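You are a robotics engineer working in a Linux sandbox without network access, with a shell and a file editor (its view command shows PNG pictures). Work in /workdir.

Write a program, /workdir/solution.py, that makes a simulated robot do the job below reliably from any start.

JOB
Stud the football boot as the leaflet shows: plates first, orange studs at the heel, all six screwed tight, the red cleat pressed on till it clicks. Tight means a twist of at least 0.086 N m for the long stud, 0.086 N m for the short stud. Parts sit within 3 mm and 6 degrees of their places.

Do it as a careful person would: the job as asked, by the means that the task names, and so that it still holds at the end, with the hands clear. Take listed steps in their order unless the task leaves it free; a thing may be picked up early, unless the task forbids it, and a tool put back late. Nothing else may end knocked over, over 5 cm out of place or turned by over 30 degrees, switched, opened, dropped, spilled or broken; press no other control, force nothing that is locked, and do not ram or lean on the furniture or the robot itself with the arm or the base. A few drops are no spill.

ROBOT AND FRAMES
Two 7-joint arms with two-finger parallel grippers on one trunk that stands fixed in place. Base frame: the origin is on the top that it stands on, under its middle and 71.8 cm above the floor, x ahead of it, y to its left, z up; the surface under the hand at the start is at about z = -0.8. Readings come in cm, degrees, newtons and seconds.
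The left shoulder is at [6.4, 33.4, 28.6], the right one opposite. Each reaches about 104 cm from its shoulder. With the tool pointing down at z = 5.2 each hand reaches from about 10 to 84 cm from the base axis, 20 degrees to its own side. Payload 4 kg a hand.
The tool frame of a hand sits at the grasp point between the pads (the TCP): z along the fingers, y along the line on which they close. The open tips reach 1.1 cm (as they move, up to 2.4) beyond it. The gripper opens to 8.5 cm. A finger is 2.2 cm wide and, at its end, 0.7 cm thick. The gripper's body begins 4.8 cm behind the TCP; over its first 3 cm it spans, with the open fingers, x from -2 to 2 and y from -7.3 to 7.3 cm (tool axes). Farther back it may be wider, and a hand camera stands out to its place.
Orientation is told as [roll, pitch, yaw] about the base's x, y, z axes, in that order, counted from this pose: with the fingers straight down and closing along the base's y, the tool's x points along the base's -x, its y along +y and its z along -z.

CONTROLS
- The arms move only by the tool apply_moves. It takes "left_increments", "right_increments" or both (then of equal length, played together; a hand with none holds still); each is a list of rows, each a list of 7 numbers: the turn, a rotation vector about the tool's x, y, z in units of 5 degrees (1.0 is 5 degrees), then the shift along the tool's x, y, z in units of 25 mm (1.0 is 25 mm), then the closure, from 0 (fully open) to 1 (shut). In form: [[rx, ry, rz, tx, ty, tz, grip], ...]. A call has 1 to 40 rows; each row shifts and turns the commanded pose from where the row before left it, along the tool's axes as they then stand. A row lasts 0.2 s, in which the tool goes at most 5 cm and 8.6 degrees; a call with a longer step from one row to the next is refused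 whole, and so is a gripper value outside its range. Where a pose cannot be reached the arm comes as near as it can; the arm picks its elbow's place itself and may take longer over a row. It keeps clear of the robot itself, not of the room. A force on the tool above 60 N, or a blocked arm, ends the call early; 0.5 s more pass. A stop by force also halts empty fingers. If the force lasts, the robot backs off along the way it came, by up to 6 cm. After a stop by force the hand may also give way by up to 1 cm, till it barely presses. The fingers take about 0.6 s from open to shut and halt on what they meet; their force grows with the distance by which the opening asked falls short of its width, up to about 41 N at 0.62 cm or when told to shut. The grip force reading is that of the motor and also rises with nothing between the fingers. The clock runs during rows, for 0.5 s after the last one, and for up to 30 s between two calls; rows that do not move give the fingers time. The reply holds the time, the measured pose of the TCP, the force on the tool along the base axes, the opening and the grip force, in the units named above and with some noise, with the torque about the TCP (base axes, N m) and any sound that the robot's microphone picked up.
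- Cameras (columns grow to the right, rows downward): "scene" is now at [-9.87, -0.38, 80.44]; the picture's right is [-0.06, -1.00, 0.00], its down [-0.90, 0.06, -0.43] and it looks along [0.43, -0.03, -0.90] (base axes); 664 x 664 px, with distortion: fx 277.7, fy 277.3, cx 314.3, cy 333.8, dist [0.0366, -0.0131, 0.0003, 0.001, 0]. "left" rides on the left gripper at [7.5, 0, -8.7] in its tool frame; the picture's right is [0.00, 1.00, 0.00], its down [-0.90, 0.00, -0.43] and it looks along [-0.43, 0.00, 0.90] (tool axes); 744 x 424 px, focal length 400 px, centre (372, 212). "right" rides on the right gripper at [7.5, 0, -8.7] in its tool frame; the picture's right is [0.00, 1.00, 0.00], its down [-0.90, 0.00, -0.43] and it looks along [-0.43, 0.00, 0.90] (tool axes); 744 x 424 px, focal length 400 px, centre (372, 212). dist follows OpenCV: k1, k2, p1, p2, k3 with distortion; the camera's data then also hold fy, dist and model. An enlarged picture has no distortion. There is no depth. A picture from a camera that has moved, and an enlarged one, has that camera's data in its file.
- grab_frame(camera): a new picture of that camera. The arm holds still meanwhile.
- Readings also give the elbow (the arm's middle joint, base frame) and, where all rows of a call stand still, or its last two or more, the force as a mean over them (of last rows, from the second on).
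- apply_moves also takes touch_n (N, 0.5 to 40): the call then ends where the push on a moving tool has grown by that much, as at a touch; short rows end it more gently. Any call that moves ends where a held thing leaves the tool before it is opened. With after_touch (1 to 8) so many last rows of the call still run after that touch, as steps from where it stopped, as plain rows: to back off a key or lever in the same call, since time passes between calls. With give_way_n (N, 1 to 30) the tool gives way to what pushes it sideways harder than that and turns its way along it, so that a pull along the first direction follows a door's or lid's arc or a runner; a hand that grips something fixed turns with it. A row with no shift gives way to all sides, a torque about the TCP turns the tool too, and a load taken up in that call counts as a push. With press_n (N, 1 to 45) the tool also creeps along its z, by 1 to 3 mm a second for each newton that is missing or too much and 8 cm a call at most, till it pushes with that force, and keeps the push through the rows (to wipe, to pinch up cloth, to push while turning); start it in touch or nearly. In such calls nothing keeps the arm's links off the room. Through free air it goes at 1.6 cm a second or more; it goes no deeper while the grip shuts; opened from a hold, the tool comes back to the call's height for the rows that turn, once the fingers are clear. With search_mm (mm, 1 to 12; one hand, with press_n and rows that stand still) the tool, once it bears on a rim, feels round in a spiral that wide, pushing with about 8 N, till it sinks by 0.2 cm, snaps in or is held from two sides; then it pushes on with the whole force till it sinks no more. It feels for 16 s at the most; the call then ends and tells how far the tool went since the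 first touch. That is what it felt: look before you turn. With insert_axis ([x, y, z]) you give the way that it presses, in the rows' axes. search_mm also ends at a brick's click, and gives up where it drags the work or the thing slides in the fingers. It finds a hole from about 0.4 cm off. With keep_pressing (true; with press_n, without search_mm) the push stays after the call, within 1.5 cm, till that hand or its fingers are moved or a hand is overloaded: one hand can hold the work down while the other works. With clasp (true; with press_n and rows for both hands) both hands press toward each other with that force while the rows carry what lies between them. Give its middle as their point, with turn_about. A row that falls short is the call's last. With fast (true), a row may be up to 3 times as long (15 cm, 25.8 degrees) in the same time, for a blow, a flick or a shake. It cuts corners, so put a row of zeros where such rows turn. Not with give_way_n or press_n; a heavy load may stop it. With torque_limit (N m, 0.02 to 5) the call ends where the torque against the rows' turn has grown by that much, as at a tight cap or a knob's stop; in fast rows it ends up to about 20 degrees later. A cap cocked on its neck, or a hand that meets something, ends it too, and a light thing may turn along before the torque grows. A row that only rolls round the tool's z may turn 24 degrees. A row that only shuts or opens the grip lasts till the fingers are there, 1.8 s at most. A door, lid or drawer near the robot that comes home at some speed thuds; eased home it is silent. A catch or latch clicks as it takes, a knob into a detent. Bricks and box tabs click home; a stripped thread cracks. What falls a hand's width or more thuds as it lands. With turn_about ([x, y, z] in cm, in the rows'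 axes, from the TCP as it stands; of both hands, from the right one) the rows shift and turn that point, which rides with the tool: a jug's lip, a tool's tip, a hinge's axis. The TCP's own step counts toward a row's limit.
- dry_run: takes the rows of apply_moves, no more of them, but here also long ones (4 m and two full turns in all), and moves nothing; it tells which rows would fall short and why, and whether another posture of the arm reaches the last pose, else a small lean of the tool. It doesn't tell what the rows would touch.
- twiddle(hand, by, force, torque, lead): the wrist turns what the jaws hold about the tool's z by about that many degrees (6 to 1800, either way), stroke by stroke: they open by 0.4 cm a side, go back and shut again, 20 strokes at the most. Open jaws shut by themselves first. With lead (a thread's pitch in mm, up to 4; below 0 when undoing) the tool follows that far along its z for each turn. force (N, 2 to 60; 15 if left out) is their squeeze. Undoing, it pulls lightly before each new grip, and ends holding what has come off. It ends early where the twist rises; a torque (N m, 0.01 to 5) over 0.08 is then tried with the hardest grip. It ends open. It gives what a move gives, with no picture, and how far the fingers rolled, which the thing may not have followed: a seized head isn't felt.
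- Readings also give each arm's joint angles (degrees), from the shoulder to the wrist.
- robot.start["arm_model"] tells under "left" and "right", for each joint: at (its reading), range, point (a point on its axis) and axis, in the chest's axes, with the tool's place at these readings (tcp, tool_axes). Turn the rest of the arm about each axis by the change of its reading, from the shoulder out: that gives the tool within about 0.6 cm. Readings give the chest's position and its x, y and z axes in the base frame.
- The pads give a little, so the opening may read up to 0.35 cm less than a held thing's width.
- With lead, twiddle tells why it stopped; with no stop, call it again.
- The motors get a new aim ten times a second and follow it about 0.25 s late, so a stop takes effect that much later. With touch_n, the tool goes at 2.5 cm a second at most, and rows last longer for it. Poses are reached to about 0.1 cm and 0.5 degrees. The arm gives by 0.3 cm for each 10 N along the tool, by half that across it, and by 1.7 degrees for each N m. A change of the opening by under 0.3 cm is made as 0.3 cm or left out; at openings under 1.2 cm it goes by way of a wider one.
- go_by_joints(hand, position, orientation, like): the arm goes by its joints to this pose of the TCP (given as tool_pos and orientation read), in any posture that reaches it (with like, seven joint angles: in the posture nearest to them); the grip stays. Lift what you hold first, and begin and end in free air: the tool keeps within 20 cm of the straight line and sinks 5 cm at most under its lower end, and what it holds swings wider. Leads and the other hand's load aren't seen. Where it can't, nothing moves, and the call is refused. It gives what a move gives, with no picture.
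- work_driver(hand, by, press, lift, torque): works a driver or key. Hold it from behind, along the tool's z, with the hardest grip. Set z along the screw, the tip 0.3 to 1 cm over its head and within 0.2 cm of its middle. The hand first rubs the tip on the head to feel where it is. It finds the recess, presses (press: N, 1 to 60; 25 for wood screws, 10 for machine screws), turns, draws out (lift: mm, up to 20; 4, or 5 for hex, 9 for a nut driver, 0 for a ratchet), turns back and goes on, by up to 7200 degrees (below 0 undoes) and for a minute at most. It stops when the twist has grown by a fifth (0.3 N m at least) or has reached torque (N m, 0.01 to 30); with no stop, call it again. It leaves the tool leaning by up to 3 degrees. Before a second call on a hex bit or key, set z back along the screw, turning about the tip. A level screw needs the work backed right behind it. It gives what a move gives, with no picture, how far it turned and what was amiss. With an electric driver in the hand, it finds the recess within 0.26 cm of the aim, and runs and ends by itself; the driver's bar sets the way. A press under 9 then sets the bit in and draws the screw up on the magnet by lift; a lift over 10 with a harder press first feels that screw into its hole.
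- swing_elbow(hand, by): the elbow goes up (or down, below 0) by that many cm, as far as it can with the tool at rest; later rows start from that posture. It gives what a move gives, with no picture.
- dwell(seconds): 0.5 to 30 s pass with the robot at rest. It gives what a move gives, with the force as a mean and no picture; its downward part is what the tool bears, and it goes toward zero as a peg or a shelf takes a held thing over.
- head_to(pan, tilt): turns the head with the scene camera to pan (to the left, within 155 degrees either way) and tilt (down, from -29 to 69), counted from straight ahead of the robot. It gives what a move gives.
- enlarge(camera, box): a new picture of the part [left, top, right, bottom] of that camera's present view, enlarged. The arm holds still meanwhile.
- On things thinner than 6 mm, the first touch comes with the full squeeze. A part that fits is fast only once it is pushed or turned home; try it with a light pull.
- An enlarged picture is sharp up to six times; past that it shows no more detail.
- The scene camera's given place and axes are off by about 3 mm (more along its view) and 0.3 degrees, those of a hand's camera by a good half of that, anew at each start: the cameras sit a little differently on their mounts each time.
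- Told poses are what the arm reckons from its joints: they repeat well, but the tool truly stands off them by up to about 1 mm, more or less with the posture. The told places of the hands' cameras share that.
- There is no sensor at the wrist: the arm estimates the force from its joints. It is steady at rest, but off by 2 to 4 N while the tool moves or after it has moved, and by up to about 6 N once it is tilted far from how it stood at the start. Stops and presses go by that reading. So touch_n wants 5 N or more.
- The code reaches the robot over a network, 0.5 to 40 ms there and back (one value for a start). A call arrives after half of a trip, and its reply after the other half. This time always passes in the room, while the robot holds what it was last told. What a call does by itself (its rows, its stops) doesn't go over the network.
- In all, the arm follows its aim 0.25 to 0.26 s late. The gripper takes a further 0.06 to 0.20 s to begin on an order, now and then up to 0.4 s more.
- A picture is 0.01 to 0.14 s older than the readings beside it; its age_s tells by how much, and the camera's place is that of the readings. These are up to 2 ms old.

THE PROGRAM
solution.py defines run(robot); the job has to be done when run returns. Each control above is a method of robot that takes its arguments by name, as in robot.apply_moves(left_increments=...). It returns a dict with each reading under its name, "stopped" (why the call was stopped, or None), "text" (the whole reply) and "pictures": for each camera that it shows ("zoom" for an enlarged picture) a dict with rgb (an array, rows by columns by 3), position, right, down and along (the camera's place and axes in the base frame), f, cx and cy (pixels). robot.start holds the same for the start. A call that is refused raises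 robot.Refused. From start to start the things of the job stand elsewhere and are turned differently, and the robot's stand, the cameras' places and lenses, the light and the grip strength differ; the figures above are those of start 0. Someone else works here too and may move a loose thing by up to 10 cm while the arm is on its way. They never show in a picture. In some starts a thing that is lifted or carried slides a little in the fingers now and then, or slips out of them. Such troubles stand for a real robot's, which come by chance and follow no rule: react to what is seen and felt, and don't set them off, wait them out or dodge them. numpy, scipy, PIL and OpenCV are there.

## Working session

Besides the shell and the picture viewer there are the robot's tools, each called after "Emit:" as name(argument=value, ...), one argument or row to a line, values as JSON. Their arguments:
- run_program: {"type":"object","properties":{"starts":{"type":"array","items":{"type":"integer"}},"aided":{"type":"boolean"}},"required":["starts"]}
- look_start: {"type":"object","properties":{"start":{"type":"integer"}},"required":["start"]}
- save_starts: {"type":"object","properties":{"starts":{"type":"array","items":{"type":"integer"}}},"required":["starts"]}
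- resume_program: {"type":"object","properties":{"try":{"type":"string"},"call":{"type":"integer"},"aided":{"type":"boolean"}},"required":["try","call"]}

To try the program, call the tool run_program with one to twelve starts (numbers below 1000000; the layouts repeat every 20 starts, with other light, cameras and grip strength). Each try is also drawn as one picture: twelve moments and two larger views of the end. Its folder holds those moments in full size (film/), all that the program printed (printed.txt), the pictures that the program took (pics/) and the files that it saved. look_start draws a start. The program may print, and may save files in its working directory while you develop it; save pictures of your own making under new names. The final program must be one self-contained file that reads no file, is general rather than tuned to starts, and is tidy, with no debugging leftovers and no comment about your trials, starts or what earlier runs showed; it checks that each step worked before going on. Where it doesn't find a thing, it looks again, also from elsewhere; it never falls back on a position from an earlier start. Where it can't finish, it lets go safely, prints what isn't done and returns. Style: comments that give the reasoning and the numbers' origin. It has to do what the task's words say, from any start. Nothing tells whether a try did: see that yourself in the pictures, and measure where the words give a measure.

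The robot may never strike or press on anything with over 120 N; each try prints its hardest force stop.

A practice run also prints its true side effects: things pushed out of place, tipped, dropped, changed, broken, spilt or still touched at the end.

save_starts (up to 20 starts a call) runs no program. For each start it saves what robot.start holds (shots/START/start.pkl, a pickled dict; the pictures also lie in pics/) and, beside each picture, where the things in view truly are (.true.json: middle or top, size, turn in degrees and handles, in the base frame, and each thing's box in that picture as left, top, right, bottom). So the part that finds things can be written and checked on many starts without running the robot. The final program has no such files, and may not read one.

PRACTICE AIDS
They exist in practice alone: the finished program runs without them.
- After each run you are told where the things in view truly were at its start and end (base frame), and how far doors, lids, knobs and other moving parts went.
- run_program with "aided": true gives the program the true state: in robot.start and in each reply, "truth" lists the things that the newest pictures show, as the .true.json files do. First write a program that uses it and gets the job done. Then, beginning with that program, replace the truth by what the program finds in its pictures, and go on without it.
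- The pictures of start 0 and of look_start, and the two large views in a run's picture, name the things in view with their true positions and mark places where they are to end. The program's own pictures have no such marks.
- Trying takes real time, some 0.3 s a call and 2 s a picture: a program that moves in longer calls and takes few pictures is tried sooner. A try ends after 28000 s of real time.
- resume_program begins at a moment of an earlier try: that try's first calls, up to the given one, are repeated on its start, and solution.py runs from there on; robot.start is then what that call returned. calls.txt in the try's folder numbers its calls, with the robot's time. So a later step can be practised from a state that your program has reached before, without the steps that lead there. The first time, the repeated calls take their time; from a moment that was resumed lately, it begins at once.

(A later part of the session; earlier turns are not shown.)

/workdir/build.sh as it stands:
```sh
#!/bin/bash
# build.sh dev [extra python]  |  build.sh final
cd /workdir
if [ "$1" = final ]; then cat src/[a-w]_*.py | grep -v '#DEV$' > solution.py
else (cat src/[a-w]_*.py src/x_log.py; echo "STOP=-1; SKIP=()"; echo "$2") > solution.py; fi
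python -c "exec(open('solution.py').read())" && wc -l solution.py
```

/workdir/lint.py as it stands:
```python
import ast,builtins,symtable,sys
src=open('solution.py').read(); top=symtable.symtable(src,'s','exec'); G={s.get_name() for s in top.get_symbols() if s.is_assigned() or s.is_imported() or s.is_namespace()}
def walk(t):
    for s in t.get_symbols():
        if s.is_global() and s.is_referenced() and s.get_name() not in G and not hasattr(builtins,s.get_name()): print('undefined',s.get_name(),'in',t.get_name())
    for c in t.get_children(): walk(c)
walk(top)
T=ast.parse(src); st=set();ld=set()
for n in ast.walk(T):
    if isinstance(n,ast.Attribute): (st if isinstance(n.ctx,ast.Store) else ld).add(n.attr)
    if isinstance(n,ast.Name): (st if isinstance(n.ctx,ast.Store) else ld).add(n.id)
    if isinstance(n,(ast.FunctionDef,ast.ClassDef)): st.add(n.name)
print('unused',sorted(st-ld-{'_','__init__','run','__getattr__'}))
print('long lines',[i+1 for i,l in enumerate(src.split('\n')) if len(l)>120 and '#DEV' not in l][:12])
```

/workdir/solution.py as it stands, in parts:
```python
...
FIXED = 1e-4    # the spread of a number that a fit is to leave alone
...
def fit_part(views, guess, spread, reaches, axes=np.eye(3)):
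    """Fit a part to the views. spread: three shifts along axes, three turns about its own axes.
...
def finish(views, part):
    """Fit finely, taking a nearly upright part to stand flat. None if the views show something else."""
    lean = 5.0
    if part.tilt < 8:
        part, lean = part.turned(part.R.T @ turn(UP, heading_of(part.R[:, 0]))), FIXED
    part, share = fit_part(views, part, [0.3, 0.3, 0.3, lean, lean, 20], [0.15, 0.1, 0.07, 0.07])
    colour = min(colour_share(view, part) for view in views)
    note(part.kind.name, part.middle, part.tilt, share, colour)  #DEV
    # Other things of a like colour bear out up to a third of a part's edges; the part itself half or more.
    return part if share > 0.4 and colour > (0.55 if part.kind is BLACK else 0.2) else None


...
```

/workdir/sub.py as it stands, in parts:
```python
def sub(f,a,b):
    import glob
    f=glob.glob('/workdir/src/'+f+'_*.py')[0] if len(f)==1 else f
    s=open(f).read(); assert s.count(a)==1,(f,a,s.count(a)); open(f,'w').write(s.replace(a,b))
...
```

```bash
cd /workdir && pkill -f t69.py; grep -H " near " runs/0{34,45,54}_start*/notes.txt | awk '{print $(NF-1), $NF, $1}' | sort -n | head -24; grep -H " near " runs/0{34,45,54}_start*/notes.txt | wc -l; cat sub.py
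```

```text
0.0 0.0 runs/034_start319/notes.txt:373
0.0 0.0 runs/045_start410/notes.txt:1272
0.0 0.0 runs/054_start602/notes.txt:270
0.01 0.0 runs/034_start301/notes.txt:578
0.02 0.0 runs/034_start314/notes.txt:412
0.02 0.0 runs/054_start606/notes.txt:456
0.05 0.0 runs/054_start604/notes.txt:305
0.1 0.0 runs/034_start315/notes.txt:717
0.26 0.92 runs/034_start313/notes.txt:71
0.26 0.92 runs/034_start317/notes.txt:91
0.26 0.93 runs/034_start301/notes.txt:118
0.28 0.89 runs/045_start406/notes.txt:69
0.29 0.86 runs/034_start314/notes.txt:166
0.3 0.78 runs/045_start402/notes.txt:943
0.32 0.9 runs/054_start615/notes.txt:165
0.33 0.88 runs/034_start307/notes.txt:215
0.34 0.82 runs/054_start619/notes.txt:1198
0.34 0.92 runs/034_start303/notes.txt:220
0.35 0.93 runs/034_start314/notes.txt:117
0.36 0.97 runs/054_start613/notes.txt:254
0.37 0.94 runs/034_start310/notes.txt:76
0.38 0.87 runs/045_start406/notes.txt:169
0.38 0.93 runs/045_start410/notes.txt:71
0.38 0.93 runs/054_start609/notes.txt:121
433
def sub(f,a,b):
    import glob
    f=glob.glob('/workdir/src/'+f+'_*.py')[0] if len(f)==1 else f
    s=open(f).read(); assert s.count(a)==1,(f,a,s.count(a)); open(f,'w').write(s.replace(a,b))
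def cut(f,a,z,b):
    """replace from a up to (not including) z"""
    import glob
    f=glob.glob('/workdir/src/'+f+'_*.py')[0]
    s=open(f).read(); i=s.index(a); j=s.index(z,i+1) if z else len(s); open(f,'w').write(s[:i]+b+s[j:])
```

```bash
cd /workdir && python - <<'EOF'
from sub import *
sub('e','''    part, share = fit_part(views, part, [0.3, 0.3, 0.3, lean, lean, 20], [0.15, 0.1, 0.07, 0.07])
    colour =''','''    part = fit_part(views, part, [0.3, 0.3, 0.3, lean, lean, 20], [0.15, 0.1, 0.07, 0.07])[0]
    # Each told pose is off by up to 1 mm in its own way, so each view may shift the part that far.
    share = min(fit_part([view], part, [0.07, 0.07] + 4 * [FIXED], [0.12, 0.07, 0.07])[1] for view in views)
    colour =''')
EOF
./build.sh dev && python t68.py | grep -v '^  ' | cut -c1-200 && ./build.sh final && python lint.py && cp solution.py old/final_055.py && rm -rf old/src_055 && cp -r src old/src_055 && grep -n "print(\|open(\|truth\|pickle\|TAG\|note(" solution.py; sed -n 1,60p solution.py
```

```text
2321 solution.py
206 208 ['0 0s [((1.47), 2), ((1.2), 27), ((1.19), 43), ((1.17), 178)]', '0 0s red cleat [ 39.47 -18.33 0.87] 0.0 0.84 0.9']
248 250 ['0 0s [((1.54), 3), ((1.27), 27), ((1.23), 56), ((1.21), 178)]', '0 0s red cleat [ 39.44 -18.34 0.84] 0.0 0.85 0.92']
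290 292 ['0 0s [((1.82), 0), ((1.78), 0), ((1.52), 179), ((1.51), 179)]', '0 0s red cleat [ 39.41 -18.32 0.84] 0.0 0.84 0.93']
2218 solution.py
unused []
long lines []
2212:                print(f"Not done: the {site.name} ({reasons[site]}).")
2214:            print(f"Not done: taking the hands away ({unparked}).")
"""Stud a football boot in the leaflet's order: three plates, the centre cleat, two long and four short studs.

The holes have about a millimetre of play, less than the cameras are off. So each hand first feels the
sole's height and calibrates its camera on the boot's posts. Then, for each part:

1. the head finds it by colour, and a hand's camera measures it from two sides by fitting its edges;
2. a grasp is planned that keeps the hand clear of everything; a part that lies is stood up first;
3. over the boot, one picture shows both the part in the fingers and the posts, and it is lowered by feel;
4. a stud is screwed down till its collar forces the jaws apart, the cleat pressed till its click is heard;
5. a picture and a touch from above confirm that it is seated.

A step that fails raises Trouble and is begun again with a fresh look, which also covers parts that
were moved or dropped. Units are cm, degrees and newtons; poses are in the robot's base frame.
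"""

import collections
import contextlib
import functools
import itertools
import re

import cv2
import numpy as np
from scipy.optimize import least_squares
from scipy.spatial import ConvexHull
from scipy.spatial.transform import Rotation

UP = np.array([0.0, 0.0, 1.0])
FINGERS_DOWN = np.diag([-1.0, 1.0, -1.0])


class Trouble(Exception):
    """A step did not work; the message says which."""


# ---------------------------------------------------------------- geometry

def unit(v):
    v = np.asarray(v, float)
    return v / np.linalg.norm(v, axis=-1, keepdims=True)


def turn(axis, degrees):
    return Rotation.from_rotvec(unit(axis) * np.radians(degrees)).as_matrix()


def turn_by(vector):
    """Rotation matrix of a rotation vector in degrees."""
    return cv2.Rodrigues(np.radians(np.asarray(vector, float)))[0]


def turn_between(a, b):
    """Rotation vector (degrees, in a's axes) that takes the axes a to the axes b."""
    return np.degrees(Rotation.from_matrix(a.T @ b).as_rotvec())


def level(heading):
    return np.array([np.cos(np.radians(heading)), np.sin(np.radians(heading)), 0.0])
```

Emit:
run_program(
  starts=[8001,8003,8004,8005,8006,8007,8008,8010,8011,8012,8015,8019],
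  aided=false,
)

```text
start 8001: the simulator could not run this start; take another

start 8003: the simulator could not run this start; take another

start 8004: the simulator could not run this start; take another

start 8005: the simulator could not run this start; take another

start 8006: the simulator could not run this start; take another

start 8007: the simulator could not run this start; take another

start 8008: the simulator could not run this start; take another

start 8010: the simulator could not run this start; take another

start 8011: the simulator could not run this start; take another

start 8012: the simulator could not run this start; take another

start 8015: the simulator could not run this start; take another

start 8019: the simulator could not run this start; take another
```

```bash
cd /workdir; df -h . /tmp | cat; free -m; du -sh runs; ls runs | tail -5; ps aux --sort=-%cpu | head -5 | cut -c1-160; cmp solution.py old/final_055.py && echo same
```

```text
Filesystem      Size  Used Avail Use% Mounted on
/dev/vda        252G   17G   65G  21% /
/dev/vda        252G   17G   65G  21% /
               total        used        free      shared  buff/cache   available
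Mem:            3984         352        3648          13         216        3632
Swap:              0           0           0
15G	runs
054_start614
054_start615
054_start616
054_start618
054_start619
USER       PID %CPU %MEM    VSZ   RSS TTY      STAT START   TIME COMMAND
root      5033  0.6  0.0      0     0 ?        I    03:01   6:28 [kdamond.0]
root         1  0.5  0.3  68372 15820 ?        S<Ll Jan03   7:11 /process_api --firecracker-init --addr 0.0.0.0:2024 --max-ws-buffer-size 32768 --block-local-co
root        15  0.0  0.0      0     0 ?        I    Jan03   0:12 [rcu_preempt]
same
```

Emit:
run_program(
  starts=[701,703,704,705,706,707,708,710,711,712,715,719],
  aided=false,
)

```text
start 701: the program ran to its end; ended at 3572 s after 1710 calls; force stops 0; side effects: none; picture: runs/056_start701/film.png
truly, at the start (base frame, cm): football boot middle [23.5, 3.2, 8.0], turned -85.0 degrees; black stud plate middle [26.3, 21.7, 2.5], turned -88.0 degrees; blue stud plate middle [31.1, 29.9, 2.5], turned -88.0 degrees; green stud plate middle [21.1, 29.5, 2.5], turned -88.0 degrees; long stud middle [27.6, -34.8, 0.9], turned -16.0 degrees; long stud middle [34.1, -14.6, 1.7], turned -85.0 degrees; short stud middle [23.0, -18.9, 1.5], turned -18.0 degrees; short stud middle [38.5, -31.6, 0.8], turned 170.0 degrees; short stud middle [25.4, -13.6, 1.5], turned 153.0 degrees; short stud middle [28.6, -21.1, 1.5], turned -85.0 degrees; centre cleat middle [33.5, -23.3, 1.5], turned -170.0 degrees; football boot leaflet middle [51.6, -24.3, 13.2], turned -87.0 degrees; boot stud board middle [28.6, -21.1, 0.3], turned -85.0 degrees; sticker middle [34.0, 7.0, 0.0], turned -76.0 degrees; right insole middle [58.7, 20.3, 0.6], turned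 11.0 degrees; left insole middle [58.1, 21.1, 0.2], turned 13.0 degrees
truly, at the end (base frame, cm): football boot middle [23.4, 2.1, 8.0], turned -86.0 degrees; black stud plate middle [26.3, 21.7, 2.5], turned -88.0 degrees; blue stud plate middle [23.5, -1.2, 15.5], turned -87.0 degrees; green stud plate middle [24.0, -6.8, 15.5], turned -86.0 degrees; long stud middle [27.6, -34.8, 0.9], turned -16.0 degrees; long stud middle [34.4, -14.6, 1.7], turned -86.0 degrees; short stud middle [26.3, -1.0, 16.1], turned -59.0 degrees; short stud middle [26.0, -6.6, 16.1], turned 40.0 degrees; short stud middle [21.9, -6.8, 16.1], turned 165.0 degrees; short stud middle [20.9, -1.3, 16.1], turned -118.0 degrees; centre cleat middle [23.3, 3.3, 15.8], turned 166.0 degrees; lamp head middle [62.1, 48.9, 34.3], turned to 0.1 degrees (shut 0.0, open 30.0); lamp switch middle [67.0, 51.5, 41.6], turned to 60.0 degrees (shut 0.0, open 60.0)
truly, parts that move: lamp head turns from 0 (shut) to 30 (open) degrees: 0.1 at the start, 0.1 to 0.1 on the way, 0.1 at the end; lamp switch turns from 0 (shut) to 60 (open) degrees: 60 at the start, 60 to 60 on the way, 60 at the end; right desk drawer slides from 0 (shut) to 260 (open) mm: 0 at the start, 0 to 0 on the way, 0 at the end; left desk drawer slides from 0 (shut) to 260 (open) mm: 0 at the start, 0 to 0 on the way, 0 at the end
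Not done: the black plate (no loose black plate is to be seen).
Not done: the first long stud on the black plate (its plate is missing).
Not done: the second long stud on the black plate (its plate is missing).

start 703: the program ran to its end; ended at 2397 s after 1339 calls; force stops 0; side effects: none; picture: runs/056_start703/film.png
truly, at the start (base frame, cm): football boot middle [20.4, 4.6, 7.1], turned -92.0 degrees; black stud plate middle [23.4, 22.9, 1.6], turned -88.0 degrees; blue stud plate middle [28.2, 31.0, 1.6], turned -88.0 degrees; green stud plate middle [18.2, 30.7, 1.6], turned -88.0 degrees; long stud middle [21.6, -30.5, 0.9], turned 52.0 degrees; long stud middle [30.6, -14.9, 0.9], turned -88.0 degrees; short stud middle [23.2, -25.3, 0.6], turned 136.0 degrees; short stud middle [30.3, -30.2, 0.6], turned -159.0 degrees; short stud middle [21.5, -14.7, 0.6], turned -14.0 degrees; short stud middle [26.1, -20.2, 0.6], turned -146.0 degrees; centre cleat middle [33.8, -20.5, 0.7], turned -77.0 degrees; football boot leaflet middle [47.4, -18.1, 12.3], turned -90.0 degrees; right insole middle [57.0, 18.6, -0.3], turned 8.0 degrees; left insole middle [56.5, 19.5, -0.7], turned 10.0 degrees; boot stud board middle [24.8, -21.1, -0.5], turned -88.0 degrees; insole ball middle [66.0, 20.1, -0.3], turned to -0.0 degrees (shut -50.0, open 65.0)
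truly, at the end (base frame, cm): football boot middle [20.0, 3.7, 7.1], turned -93.0 degrees; black stud plate middle [20.4, 12.4, 14.6], turned -93.0 degrees; blue stud plate middle [19.8, 0.5, 14.6], turned -93.0 degrees; green stud plate middle [19.5, -5.1, 14.6], turned -93.0 degrees; long stud middle [22.4, 12.4, 15.5], turned 53.0 degrees; long stud middle [18.5, 12.6, 15.5], turned -128.0 degrees; short stud middle [22.5, 0.4, 15.2], turned 97.0 degrees; short stud middle [21.6, -5.2, 15.2], turned 133.0 degrees; short stud middle [17.4, -5.0, 15.2], turned -38.0 degrees; short stud middle [17.1, 0.7, 15.2], turned 161.0 degrees; centre cleat middle [20.1, 4.9, 14.9], turned -171.0 degrees; lamp head middle [61.9, 47.0, 33.4], turned to 0.1 degrees (shut 0.0, open 30.0); lamp switch middle [67.0, 49.3, 40.7], turned to 60.0 degrees (shut 0.0, open 60.0)
truly, parts that move: insole ball turns from -50 (shut) to 65 (open) degrees: -0 at the start, -0 to -0 on the way, -0 at the end; lamp head turns from 0 (shut) to 30 (open) degrees: 0.1 at the start, 0.1 to 0.1 on the way, 0.1 at the end; lamp switch turns from 0 (shut) to 60 (open) degrees: 60 at the start, 60 to 60 on the way, 60 at the end; left desk drawer slides from 0 (shut) to 260 (open) mm: 0 at the start, 0 to 0 on the way, 0 at the end; right desk drawer slides from 0 (shut) to 260 (open) mm: 0 at the start, 0 to 0 on the way, 0 at the end

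start 704: the program ran to its end; ended at 2559 s after 1425 calls; force stops 0; side effects: none; picture: runs/056_start704/film.png
truly, at the start (base frame, cm): football boot middle [27.2, 3.9, 7.4], turned -96.0 degrees; black stud plate middle [34.1, 21.8, 1.9], turned -96.0 degrees; blue stud plate middle [40.0, 29.2, 1.9], turned -96.0 degrees; green stud plate middle [30.0, 30.3, 1.9], turned -96.0 degrees; long stud middle [25.9, -32.2, 0.3], turned 112.0 degrees; long stud middle [36.4, -15.8, 1.1], turned -13.0 degrees; short stud middle [21.9, -19.6, 0.9], turned -96.0 degrees; short stud middle [38.4, -26.1, 0.1], turned -87.0 degrees; short stud middle [22.5, -13.6, 0.9], turned -96.0 degrees; short stud middle [27.9, -20.2, 0.9], turned -96.0 degrees; centre cleat middle [37.4, -20.5, 0.9], turned 160.0 degrees; football boot leaflet middle [50.2, -23.3, 12.6], turned -96.0 degrees; sticker middle [38.5, 6.3, -0.7], turned -87.0 degrees; boot stud board middle [27.9, -20.2, -0.3], turned -96.0 degrees; stud plate board middle [34.6, 25.8, 0.3], turned -96.0 degrees; right insole middle [65.3, 14.7, -0.1], turned 0.0 degrees
truly, at the end (base frame, cm): football boot middle [26.8, 2.7, 7.4], turned -98.0 degrees; black stud plate middle [28.1, 11.4, 14.8], turned -99.0 degrees; blue stud plate middle [26.4, -0.4, 14.8], turned -98.0 degrees; green stud plate middle [25.7, -6.1, 14.8], turned -99.0 degrees; long stud middle [30.0, 11.2, 15.7], turned 96.0 degrees; long stud middle [26.1, 11.7, 15.7], turned -82.0 degrees; short stud middle [29.1, -0.8, 15.4], turned -137.0 degrees; short stud middle [27.7, -6.3, 15.4], turned -108.0 degrees; short stud middle [23.6, -5.7, 15.4], turned -110.0 degrees; short stud middle [23.7, -0.1, 15.4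], turned -133.0 degrees; centre cleat middle [27.0, 3.9, 15.1], turned 137.0 degrees
truly, parts that move: right desk drawer slides from 0 (shut) to 260 (open) mm: 0 at the start, 0 to 0 on the way, 0 at the end; lamp head turns from 0 (shut) to 30 (open) degrees: 0.1 at the start, 0.1 to 0.1 on the way, 0.1 at the end; left desk drawer slides from 0 (shut) to 260 (open) mm: 0 at the start, 0 to 0 on the way, 0 at the end

start 705: the program ran to its end; ended at 2480 s after 1371 calls; force stops 0; side effects: none; picture: runs/056_start705/film.png
truly, at the start (base frame, cm): football boot middle [24.2, -0.2, 7.9], turned -100.0 degrees; black stud plate middle [28.3, 18.5, 2.3], turned -94.0 degrees; blue stud plate middle [33.9, 26.1, 2.3], turned -94.0 degrees; green stud plate middle [24.0, 26.9, 2.3], turned -94.0 degrees; long stud middle [22.9, -32.4, 1.6], turned 171.0 degrees; long stud middle [37.3, -24.0, 0.6], turned -93.0 degrees; short stud middle [17.3, -28.5, 1.3], turned -79.0 degrees; short stud middle [32.3, -33.4, 1.3], turned 119.0 degrees; short stud middle [19.5, -18.9, 1.3], turned -94.0 degrees; short stud middle [26.3, -30.7, 1.3], turned 93.0 degrees; centre cleat middle [34.8, -28.3, 1.4], turned -36.0 degrees; football boot leaflet middle [47.8, -26.6, 13.0], turned -94.0 degrees; right insole middle [61.3, 10.7, 0.4], turned 2.0 degrees; left insole middle [60.9, 11.7, 0.0], turned 4.0 degrees; yellow toothbrush middle [52.6, 21.8, 0.5], turned 1.0 degrees; insole ball middle [70.4, 11.2, 0.4], turned to -0.0 degrees (shut -50.0, open 65.0)
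truly, at the end (base frame, cm): football boot middle [23.8, -1.6, 7.9], turned -101.0 degrees; black stud plate middle [25.5, 7.0, 15.3], turned -101.0 degrees; blue stud plate middle [23.1, -4.7, 15.3], turned -101.0 degrees; green stud plate middle [22.1, -10.2, 15.3], turned -101.0 degrees; long stud middle [23.5, 7.4, 16.2], turned 118.0 degrees; long stud middle [27.3, 6.7, 16.2], turned 56.0 degrees; short stud middle [25.8, -5.2, 15.9], turned -136.0 degrees; short stud middle [24.2, -10.6, 15.9], turned -150.0 degrees; short stud middle [20.0, -9.8, 15.9], turned -113.0 degrees; short stud middle [20.5, -4.2, 15.9], turned 64.0 degrees; centre cleat middle [24.0, -0.4, 15.6], turned 100.0 degrees; lamp head middle [69.2, 38.4, 34.1], turned to 0.1 degrees (shut 0.0, open 30.0)
truly, parts that move: insole ball turns from -50 (shut) to 65 (open) degrees: -0 at the start, -0 to -0 on the way, -0 at the end; lamp head turns from 0 (shut) to 30 (open) degrees: 0.1 at the start, 0.1 to 0.1 on the way, 0.1 at the end; left desk drawer slides from 0 (shut) to 260 (open) mm: 0 at the start, 0 to 0 on the way, 0 at the end; right desk drawer slides from 0 (shut) to 260 (open) mm: 0 at the start, 0 to 0 on the way, 0 at the end

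start 706: the program ran to its end; ended at 2478 s after 1376 calls; force stops 0; side effects: none; picture: runs/056_start706/film.png
truly, at the start (base frame, cm): football boot middle [26.5, 1.2, 7.8], turned -85.0 degrees; black stud plate middle [27.0, 20.0, 2.3], turned -79.0 degrees; blue stud plate middle [30.4, 28.7, 2.3], turned -79.0 degrees; green stud plate middle [20.6, 26.9, 2.3], turned -79.0 degrees; long stud middle [31.1, -38.5, 0.8], turned 141.0 degrees; long stud middle [43.1, -18.0, 0.6], turned 85.0 degrees; short stud middle [25.5, -23.2, 1.3], turned -83.0 degrees; short stud middle [37.0, -26.0, 1.3], turned 43.0 degrees; short stud middle [29.4, -18.8, 1.3], turned -7.0 degrees; short stud middle [32.1, -24.6, 1.3], turned 77.0 degrees; centre cleat middle [37.4, -21.8, 1.4], turned -83.0 degrees; football boot leaflet middle [54.5, -20.0, 13.0], turned -82.0 degrees; boot stud board middle [31.5, -22.5, 0.2], turned -83.0 degrees; sticker middle [36.0, 5.7, -0.2], turned -74.0 degrees
truly, at the end (base frame, cm): football boot middle [26.1, -0.3, 7.8], turned -87.0 degrees; black stud plate middle [25.6, 8.4, 15.3], turned -87.0 degrees; blue stud plate middle [26.3, -3.6, 15.3], turned -88.0 degrees; green stud plate middle [26.7, -9.1, 15.3], turned -86.0 degrees; long stud middle [27.6, 8.6, 16.2], turned 153.0 degrees; long stud middle [23.7, 8.3, 16.2], turned 128.0 degrees; short stud middle [28.7, -9.0, 15.9], turned -138.0 degrees; short stud middle [24.5, -9.2, 15.9], turned 2.0 degrees; short stud middle [29.0, -3.4, 15.9], turned 7.0 degrees; short stud middle [23.6, -3.7, 15.9], turned 26.0 degrees; centre cleat middle [26.1, 0.9, 15.6], turned -42.0 degrees; lamp head middle [62.8, 48.5, 34.1], turned to 0.1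 degrees (shut 0.0, open 30.0); lamp switch middle [67.6, 51.2, 41.4], turned to 60.0 degrees (shut 0.0, open 60.0)
truly, parts that move: lamp head turns from 0 (shut) to 30 (open) degrees: 0.1 at the start, 0.1 to 0.1 on the way, 0.1 at the end; lamp switch turns from 0 (shut) to 60 (open) degrees: 60 at the start, 60 to 60 on the way, 60 at the end; left desk drawer slides from 0 (shut) to 260 (open) mm: 0 at the start, 0 to 0 on the way, 0 at the end; right desk drawer slides from 0 (shut) to 260 (open) mm: 0 at the start, 0 to 0 on the way, 0 at the end

start 707: the program ran to its end; ended at 2311 s after 1296 calls; force stops 0; side effects: none; picture: runs/056_start707/film.png
truly, at the start (base frame, cm): football boot middle [30.0, 2.0, 7.1], turned -91.0 degrees; black stud plate middle [32.1, 20.2, 1.6], turned -92.0 degrees; blue stud plate middle [37.3, 28.0, 1.6], turned -92.0 degrees; green stud plate middle [27.3, 28.3, 1.6], turned -92.0 degrees; long stud middle [23.9, -27.5, 0.8], turned -137.0 degrees; long stud middle [40.9, -16.9, 0.8], turned 121.0 degrees; short stud middle [25.4, -23.0, 0.6], turned -91.0 degrees; short stud middle [37.2, -29.2, 0.6], turned -91.0 degrees; short stud middle [28.5, -19.1, 0.6], turned -91.0 degrees; short stud middle [31.4, -23.1, 0.6], turned -91.0 degrees; centre cleat middle [37.0, -20.8, 0.6], turned 149.0 degrees; football boot leaflet middle [53.5, -18.6, 12.3], turned -90.0 degrees; sticker middle [39.6, 4.2, -1.0], turned -82.0 degrees; right insole middle [65.5, 15.0, -0.3], turned 5.0 degrees; left insole middle [65.0, 15.9, -0.8], turned 7.0 degrees; yellow toothbrush middle [56.1, 25.1, -0.2], turned -6.0 degrees
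truly, at the end (base frame, cm): football boot middle [29.7, 0.9, 7.1], turned -92.0 degrees; black stud plate middle [29.9, 9.7, 14.6], turned -92.0 degrees; blue stud plate middle [29.5, -2.3, 14.6], turned -92.0 degrees; green stud plate middle [29.5, -8.0, 14.6], turned -92.0 degrees; long stud middle [28.0, 9.8, 15.4], turned -173.0 degrees; long stud middle [31.9, 9.6, 15.4], turned -72.0 degrees; short stud middle [27.3, -7.8, 15.2], turned -148.0 degrees; short stud middle [31.5, -8.0, 15.2], turned -169.0 degrees; short stud middle [32.3, -2.4, 15.2], turned -104.0 degrees; short stud middle [26.9, -2.2, 15.2], turned -91.0 degrees; centre cleat middle [29.7, 2.1, 14.8], turned 114.0 degrees; lamp head middle [71.8, 43.1, 33.4], turned to 0.1 degrees (shut 0.0, open 30.0)
truly, parts that move: lamp head turns from 0 (shut) to 30 (open) degrees: 0.1 at the start, 0.1 to 0.1 on the way, 0.1 at the end; left desk drawer slides from 0 (shut) to 260 (open) mm: 0 at the start, 0 to 0 on the way, 0 at the end; right desk drawer slides from 0 (shut) to 260 (open) mm: 0 at the start, 0 to 0 on the way, 0 at the end; lamp switch turns from 0 (shut) to 60 (open) degrees: 60 at the start, 60 to 60 on the way, 60 at the end

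start 708: the program ran to its end; ended at 2673 s after 1485 calls; force stops 0; side effects: none; picture: runs/056_start708/film.png
truly, at the start (base frame, cm): football boot middle [24.3, 8.0, 7.8], turned -84.0 degrees; black stud plate middle [28.4, 27.1, 2.3], turned -87.0 degrees; blue stud plate middle [32.9, 35.4, 2.3], turned -87.0 degrees; green stud plate middle [22.9, 34.8, 2.3], turned -87.0 degrees; long stud middle [23.7, -33.9, 0.8], turned -159.0 degrees; long stud middle [34.6, -10.0, 1.6], turned -87.0 degrees; short stud middle [23.0, -16.6, 1.3], turned -87.0 degrees; short stud middle [38.0, -26.6, 0.6], turned 37.0 degrees; short stud middle [24.1, -11.4, 1.3], turned 50.0 degrees; short stud middle [29.9, -19.4, 1.3], turned -82.0 degrees; centre cleat middle [34.9, -15.9, 1.4], turned -87.0 degrees; football boot leaflet middle [50.7, -14.9, 13.0], turned -87.0 degrees; boot stud board middle [28.9, -16.3, 0.2], turned -87.0 degrees; sticker middle [35.1, 11.6, -0.2], turned -77.0 degrees
truly, at the end (base frame, cm): football boot middle [24.2, 6.4, 7.8], turned -85.0 degrees; black stud plate middle [23.4, 15.1, 15.3], turned -85.0 degrees; blue stud plate middle [24.4, 3.2, 15.3], turned -85.0 degrees; green stud plate middle [25.0, -2.4, 15.3], turned -84.0 degrees; long stud middle [25.4, 15.4, 16.1], turned -77.0 degrees; long stud middle [21.5, 15.0, 16.1], turned -163.0 degrees; short stud middle [27.1, 3.5, 15.9], turned -127.0 degrees; short stud middle [27.0, -2.1, 15.9], turned -45.0 degrees; short stud middle [22.8, -2.5, 15.9], turned 176.0 degrees; short stud middle [21.8, 3.0, 15.9], turned -111.0 degrees; centre cleat middle [24.1, 7.6, 15.6], turned -151.0 degrees; lamp head middle [64.3, 52.7, 34.1], turned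 to 0.1 degrees (shut 0.0, open 30.0); lamp switch middle [69.3, 55.2, 41.4], turned to 60.0 degrees (shut 0.0, open 60.0)
truly, parts that move: lamp head turns from 0 (shut) to 30 (open) degrees: 0.1 at the start, 0.1 to 0.1 on the way, 0.1 at the end; lamp switch turns from 0 (shut) to 60 (open) degrees: 60 at the start, 60 to 60 on the way, 60 at the end; right desk drawer slides from 0 (shut) to 260 (open) mm: 0 at the start, 0 to 0 on the way, 0 at the end; left desk drawer slides from 0 (shut) to 260 (open) mm: 0 at the start, 0 to 0 on the way, 0 at the end; insole ball turns from -50 (shut) to 65 (open) degrees: -0 at the start, -0 to -0 on the way, -0 at the end

start 710: the program ran to its end; ended at 2688 s after 1463 calls; force stops 0; side effects: lamp was pushed out of place; picture: runs/056_start710/film.png
truly, at the start (base frame, cm): football boot middle [24.0, -3.9, 7.9], turned -86.0 degrees; black stud plate middle [25.3, 15.0, 2.3], turned -86.0 degrees; blue stud plate middle [29.8, 23.3, 2.3], turned -86.0 degrees; green stud plate middle [19.8, 22.6, 2.3], turned -86.0 degrees; long stud middle [25.3, -37.7, 1.6], turned 149.0 degrees; long stud middle [37.6, -24.4, 1.6], turned -151.0 degrees; short stud middle [22.2, -29.3, 1.3], turned -86.0 degrees; short stud middle [35.4, -33.4, 1.3], turned 153.0 degrees; short stud middle [20.9, -21.6, 1.3], turned 29.0 degrees; short stud middle [27.1, -30.2, 1.3], turned -175.0 degrees; centre cleat middle [37.1, -28.9, 1.4], turned 169.0 degrees; football boot leaflet middle [51.1, -31.6, 13.0], turned -86.0 degrees; right insole middle [59.0, 11.8, 0.4], turned 10.0 degrees; left insole middle [58.5, 12.7, 0.0], turned 12.0 degrees; sticker middle [34.1, -1.0, -0.2], turned -77.0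 degrees; insole ball middle [67.9, 13.6, 0.4], turned to -0.0 degrees (shut -50.0, open 65.0)
truly, at the end (base frame, cm): football boot middle [23.7, -4.9, 7.9], turned -87.0 degrees; black stud plate middle [23.3, 3.9, 15.3], turned -87.0 degrees; blue stud plate middle [23.9, -8.1, 15.3], turned -87.0 degrees; green stud plate middle [24.1, -13.7, 15.3], turned -87.0 degrees; long stud middle [21.3, 3.8, 16.2], turned 156.0 degrees; long stud middle [25.2, 4.0, 16.2], turned 56.0 degrees; short stud middle [21.1, -8.2, 15.9], turned -120.0 degrees; short stud middle [26.5, -7.9, 15.9], turned -155.0 degrees; short stud middle [22.0, -13.7, 15.9], turned 35.0 degrees; short stud middle [26.2, -13.5, 15.9], turned -78.0 degrees; centre cleat middle [23.6, -3.7, 15.6], turned 84.0 degrees; lamp head middle [57.7, 49.2, 34.1], turned to 0.5 degrees (shut 0.0, open 30.0); lamp switch middle [63.1, 48.2, 41.4], turned to 60.0 degrees (shut 0.0, open 60.0)
truly, parts that move: insole ball turns from -50 (shut) to 65 (open) degrees: -0 at the start, -0 to -0 on the way, -0 at the end; lamp head turns from 0 (shut) to 30 (open) degrees: 0.5 at the start, 0.5 to 0.5 on the way, 0.5 at the end; lamp switch turns from 0 (shut) to 60 (open) degrees: 60 at the start, 60 to 60 on the way, 60 at the end; left desk drawer slides from 0 (shut) to 260 (open) mm: 0 at the start, 0 to 0 on the way, 0 at the end; right desk drawer slides from 0 (shut) to 260 (open) mm: 0 at the start, 0 to 0 on the way, 0 at the end

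start 711: the program ran to its end; ended at 2517 s after 1406 calls; force stops 0; side effects: none; picture: runs/056_start711/film.png
truly, at the start (base frame, cm): football boot middle [26.0, 7.2, 7.5], turned -97.0 degrees; black stud plate middle [29.4, 26.5, 1.9], turned -91.0 degrees; blue stud plate middle [34.6, 34.4, 1.9], turned -91.0 degrees; green stud plate middle [24.6, 34.6, 1.9], turned -91.0 degrees; long stud middle [19.4, -30.8, 0.2], turned -74.0 degrees; long stud middle [39.9, -10.5, 0.2], turned -88.0 degrees; short stud middle [22.2, -17.3, 0.9], turned -91.0 degrees; short stud middle [36.5, -22.6, 0.9], turned -48.0 degrees; short stud middle [21.4, -13.8, 0.9], turned 16.0 degrees; short stud middle [28.4, -20.6, 0.9], turned 168.0 degrees; centre cleat middle [33.2, -16.3, 1.0], turned 87.0 degrees; football boot leaflet middle [51.3, -17.2, 12.6], turned -93.0 degrees; boot stud board middle [28.2, -17.5, -0.2], turned -91.0 degrees; sticker middle [36.6, 9.8, -0.6], turned -82.0 degrees; yellow toothbrush middle [51.4, 30.1, 0.1], turned -6.0 degrees; right insole middle [62.7, 20.3, 0.0], turned 5.0 degrees
truly, at the end (base frame, cm): football boot middle [25.3, 5.5, 7.5], turned -98.0 degrees; black stud plate middle [26.6, 14.2, 14.9], turned -100.0 degrees; blue stud plate middle [24.8, 2.3, 14.9], turned -98.0 degrees; green stud plate middle [24.1, -3.3, 14.9], turned -98.0 degrees; long stud middle [28.5, 13.9, 15.8], turned 2.0 degrees; long stud middle [24.7, 14.5, 15.8], turned -3.0 degrees; short stud middle [27.5, 2.0, 15.5], turned -16.0 degrees; short stud middle [26.1, -3.5, 15.5], turned -127.0 degrees; short stud middle [22.0, -2.9, 15.5], turned -19.0 degrees; short stud middle [22.2, 2.7, 15.5], turned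 105.0 degrees; centre cleat middle [25.5, 6.7, 15.2], turned 52.0 degrees; lamp head middle [69.2, 48.4, 33.7], turned to 0.1 degrees (shut 0.0, open 30.0); lamp switch middle [74.3, 50.4, 41.1], turned to 60.0 degrees (shut 0.0, open 60.0)
truly, parts that move: lamp head turns from 0 (shut) to 30 (open) degrees: 0.1 at the start, 0.1 to 0.1 on the way, 0.1 at the end; lamp switch turns from 0 (shut) to 60 (open) degrees: 60 at the start, 60 to 60 on the way, 60 at the end; left desk drawer slides from 0 (shut) to 260 (open) mm: 0 at the start, 0 to 0 on the way, 0 at the end; right desk drawer slides from 0 (shut) to 260 (open) mm: 0 at the start, 0 to 0 on the way, 0 at the end

start 712: the program ran to its end; ended at 2743 s after 1495 calls; force stops 0; side effects: none; picture: runs/056_start712/film.png
truly, at the start (base frame, cm): football boot middle [29.4, 0.2, 7.2], turned -97.0 degrees; black stud plate middle [33.8, 19.3, 1.7], turned -96.0 degrees; blue stud plate middle [39.7, 26.7, 1.7], turned -96.0 degrees; green stud plate middle [29.7, 27.8, 1.7], turned -96.0 degrees; long stud middle [26.5, -31.4, 1.0], turned 104.0 degrees; long stud middle [35.8, -21.3, 1.0], turned -119.0 degrees; short stud middle [26.2, -23.3, 0.7], turned -100.0 degrees; short stud middle [39.3, -35.3, 0.0], turned -101.0 degrees; short stud middle [23.7, -17.8, 0.7], turned -96.0 degrees; short stud middle [31.3, -25.0, 0.7], turned -177.0 degrees; centre cleat middle [34.4, -30.4, 0.8], turned 103.0 degrees; football boot leaflet middle [51.7, -26.4, 12.4], turned -96.0 degrees; sticker middle [39.7, 2.1, -0.8], turned -87.0 degrees; yellow toothbrush middle [55.4, 20.7, -0.1], turned -14.0 degrees; stud plate board middle [34.3, 23.3, 0.2], turned -96.0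 degrees; right insole middle [66.5, 10.4, -0.2], turned 0.0 degrees
truly, at the end (base frame, cm): football boot middle [29.2, -1.2, 7.2], turned -98.0 degrees; black stud plate middle [30.5, 7.4, 14.7], turned -98.0 degrees; blue stud plate middle [28.7, -4.4, 14.7], turned -98.0 degrees; green stud plate middle [28.0, -10.0, 14.7], turned -98.0 degrees; long stud middle [32.4, 7.2, 15.5], turned 91.0 degrees; long stud middle [28.5, 7.7, 15.5], turned -171.0 degrees; short stud middle [31.4, -4.8, 15.3], turned -156.0 degrees; short stud middle [30.0, -10.3, 15.3], turned 28.0 degrees; short stud middle [25.8, -9.6, 15.3], turned -106.0 degrees; short stud middle [26.1, -4.0, 15.3], turned 150.0 degrees; centre cleat middle [29.4, -0.1, 15.0], turned -58.0 degrees
truly, parts that move: lamp head turns from 0 (shut) to 30 (open) degrees: 0.1 at the start, 0.1 to 0.1 on the way, 0.1 at the end; left desk drawer slides from 0 (shut) to 260 (open) mm: 0 at the start, 0 to 0 on the way, 0 at the end; right desk drawer slides from 0 (shut) to 260 (open) mm: 0 at the start, 0 to 0 on the way, 0 at the end

start 715: the program ran to its end; ended at 2318 s after 1317 calls; force stops 0; side effects: none; picture: runs/056_start715/film.png
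truly, at the start (base frame, cm): football boot middle [27.8, 7.2, 7.3], turned -83.0 degrees; black stud plate middle [29.6, 25.6, 1.7], turned -86.0 degrees; blue stud plate middle [34.1, 33.9, 1.7], turned -86.0 degrees; green stud plate middle [24.1, 33.2, 1.7], turned -86.0 degrees; long stud middle [33.7, -31.8, 0.2], turned -55.0 degrees; long stud middle [36.9, -10.0, 1.0], turned -153.0 degrees; short stud middle [26.2, -24.2, 0.7], turned 29.0 degrees; short stud middle [39.1, -25.3, 0.7], turned 27.0 degrees; short stud middle [25.9, -10.4, 0.7], turned -72.0 degrees; short stud middle [31.3, -14.5, 0.7], turned 57.0 degrees; centre cleat middle [39.4, -18.3, 0.8], turned -106.0 degrees; football boot leaflet middle [56.2, -17.3, 12.4], turned -84.0 degrees; boot stud board middle [33.2, -17.1, -0.4], turned -85.0 degrees; sticker middle [38.7, 10.9, -0.8], turned -76.0 degrees; stud plate board middle [29.4, 29.6, 0.2], turned -86.0 degrees
truly, at the end (base frame, cm): football boot middle [27.7, 6.1, 7.3], turned -85.0 degrees; black stud plate middle [26.8, 14.7, 14.7], turned -85.0 degrees; blue stud plate middle [28.0, 2.9, 14.7], turned -84.0 degrees; green stud plate middle [28.6, -2.8, 14.7], turned -85.0 degrees; long stud middle [28.8, 15.0, 15.6], turned -66.0 degrees; long stud middle [24.9, 14.7, 15.6], turned -151.0 degrees; short stud middle [26.4, -2.9, 15.3], turned -25.0 degrees; short stud middle [30.7, 3.2, 15.3], turned 5.0 degrees; short stud middle [30.6, -2.5, 15.3], turned -46.0 degrees; short stud middle [25.3, 2.6, 15.3], turned 6.0 degrees; centre cleat middle [27.6, 7.3, 15.0], turned -147.0 degrees; lamp head middle [67.0, 52.7, 33.5], turned to 0.1 degrees (shut 0.0, open 30.0); lamp switch middle [71.9, 55.3, 40.9], turned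 to 60.0 degrees (shut 0.0, open 60.0)
truly, parts that move: lamp head turns from 0 (shut) to 30 (open) degrees: 0.1 at the start, 0.1 to 0.1 on the way, 0.1 at the end; lamp switch turns from 0 (shut) to 60 (open) degrees: 60 at the start, 60 to 60 on the way, 60 at the end; right desk drawer slides from 0 (shut) to 260 (open) mm: 0 at the start, 0 to 0 on the way, 0 at the end; left desk drawer slides from 0 (shut) to 260 (open) mm: 0 at the start, 0 to 0 on the way, 0 at the end

start 719: the program ran to its end; ended at 3027 s after 1652 calls; force stops 0; side effects: none; picture: runs/056_start719/film.png
truly, at the start (base frame, cm): football boot middle [25.3, 5.9, 7.9], turned -88.0 degrees; black stud plate middle [29.1, 25.1, 2.4], turned -94.0 degrees; blue stud plate middle [34.6, 32.8, 2.4], turned -94.0 degrees; green stud plate middle [24.7, 33.4, 2.4], turned -94.0 degrees; long stud middle [21.2, -28.7, 0.7], turned 16.0 degrees; long stud middle [39.8, -10.5, 0.7], turned 99.0 degrees; short stud middle [22.8, -23.5, 1.4], turned 121.0 degrees; short stud middle [36.8, -30.0, 0.6], turned 66.0 degrees; short stud middle [26.6, -12.0, 1.4], turned -9.0 degrees; short stud middle [31.4, -22.1, 1.4], turned 51.0 degrees; centre cleat middle [41.0, -16.0, 0.8], turned -96.0 degrees; sticker middle [36.4, 9.5, -0.1], turned -81.0 degrees; football boot leaflet middle [51.5, -17.5, 13.1], turned -90.0 degrees; boot stud board middle [28.7, -18.0, 0.3], turned -90.0 degrees; stud plate board middle [29.4, 29.1, 0.9], turned -94.0 degrees
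truly, at the end (base frame, cm): football boot middle [25.1, 5.1, 7.9], turned -89.0 degrees; black stud plate middle [24.9, 13.8, 15.4], turned -90.0 degrees; blue stud plate middle [25.0, 1.9, 15.4], turned -89.0 degrees; green stud plate middle [25.2, -3.8, 15.4], turned -90.0 degrees; long stud middle [23.0, 13.9, 16.2], turned -113.0 degrees; long stud middle [26.9, 13.9, 16.2], turned -81.0 degrees; short stud middle [27.8, 1.9, 16.0], turned 74.0 degrees; short stud middle [27.2, -3.7, 16.0], turned -126.0 degrees; short stud middle [23.0, -3.7, 16.0], turned -39.0 degrees; short stud middle [22.4, 1.8, 16.0], turned 19.0 degrees; centre cleat middle [25.1, 6.3, 15.7], turned -58.0 degrees; lamp head middle [68.0, 48.9, 34.2], turned to 0.1 degrees (shut 0.0, open 30.0); lamp switch middle [73.1, 51.1, 41.5], turned to 60.0 degrees (shut 0.0, open 60.0)
truly, parts that move: lamp head turns from 0 (shut) to 30 (open) degrees: 0.1 at the start, 0.1 to 0.1 on the way, 0.1 at the end; lamp switch turns from 0 (shut) to 60 (open) degrees: 60 at the start, 60 to 60 on the way, 60 at the end; right desk drawer slides from 0 (shut) to 260 (open) mm: 0 at the start, 0 to 0 on the way, 0 at the end; left desk drawer slides from 0 (shut) to 260 (open) mm: 0 at the start, 0 to 0 on the way, 0 at the end
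```

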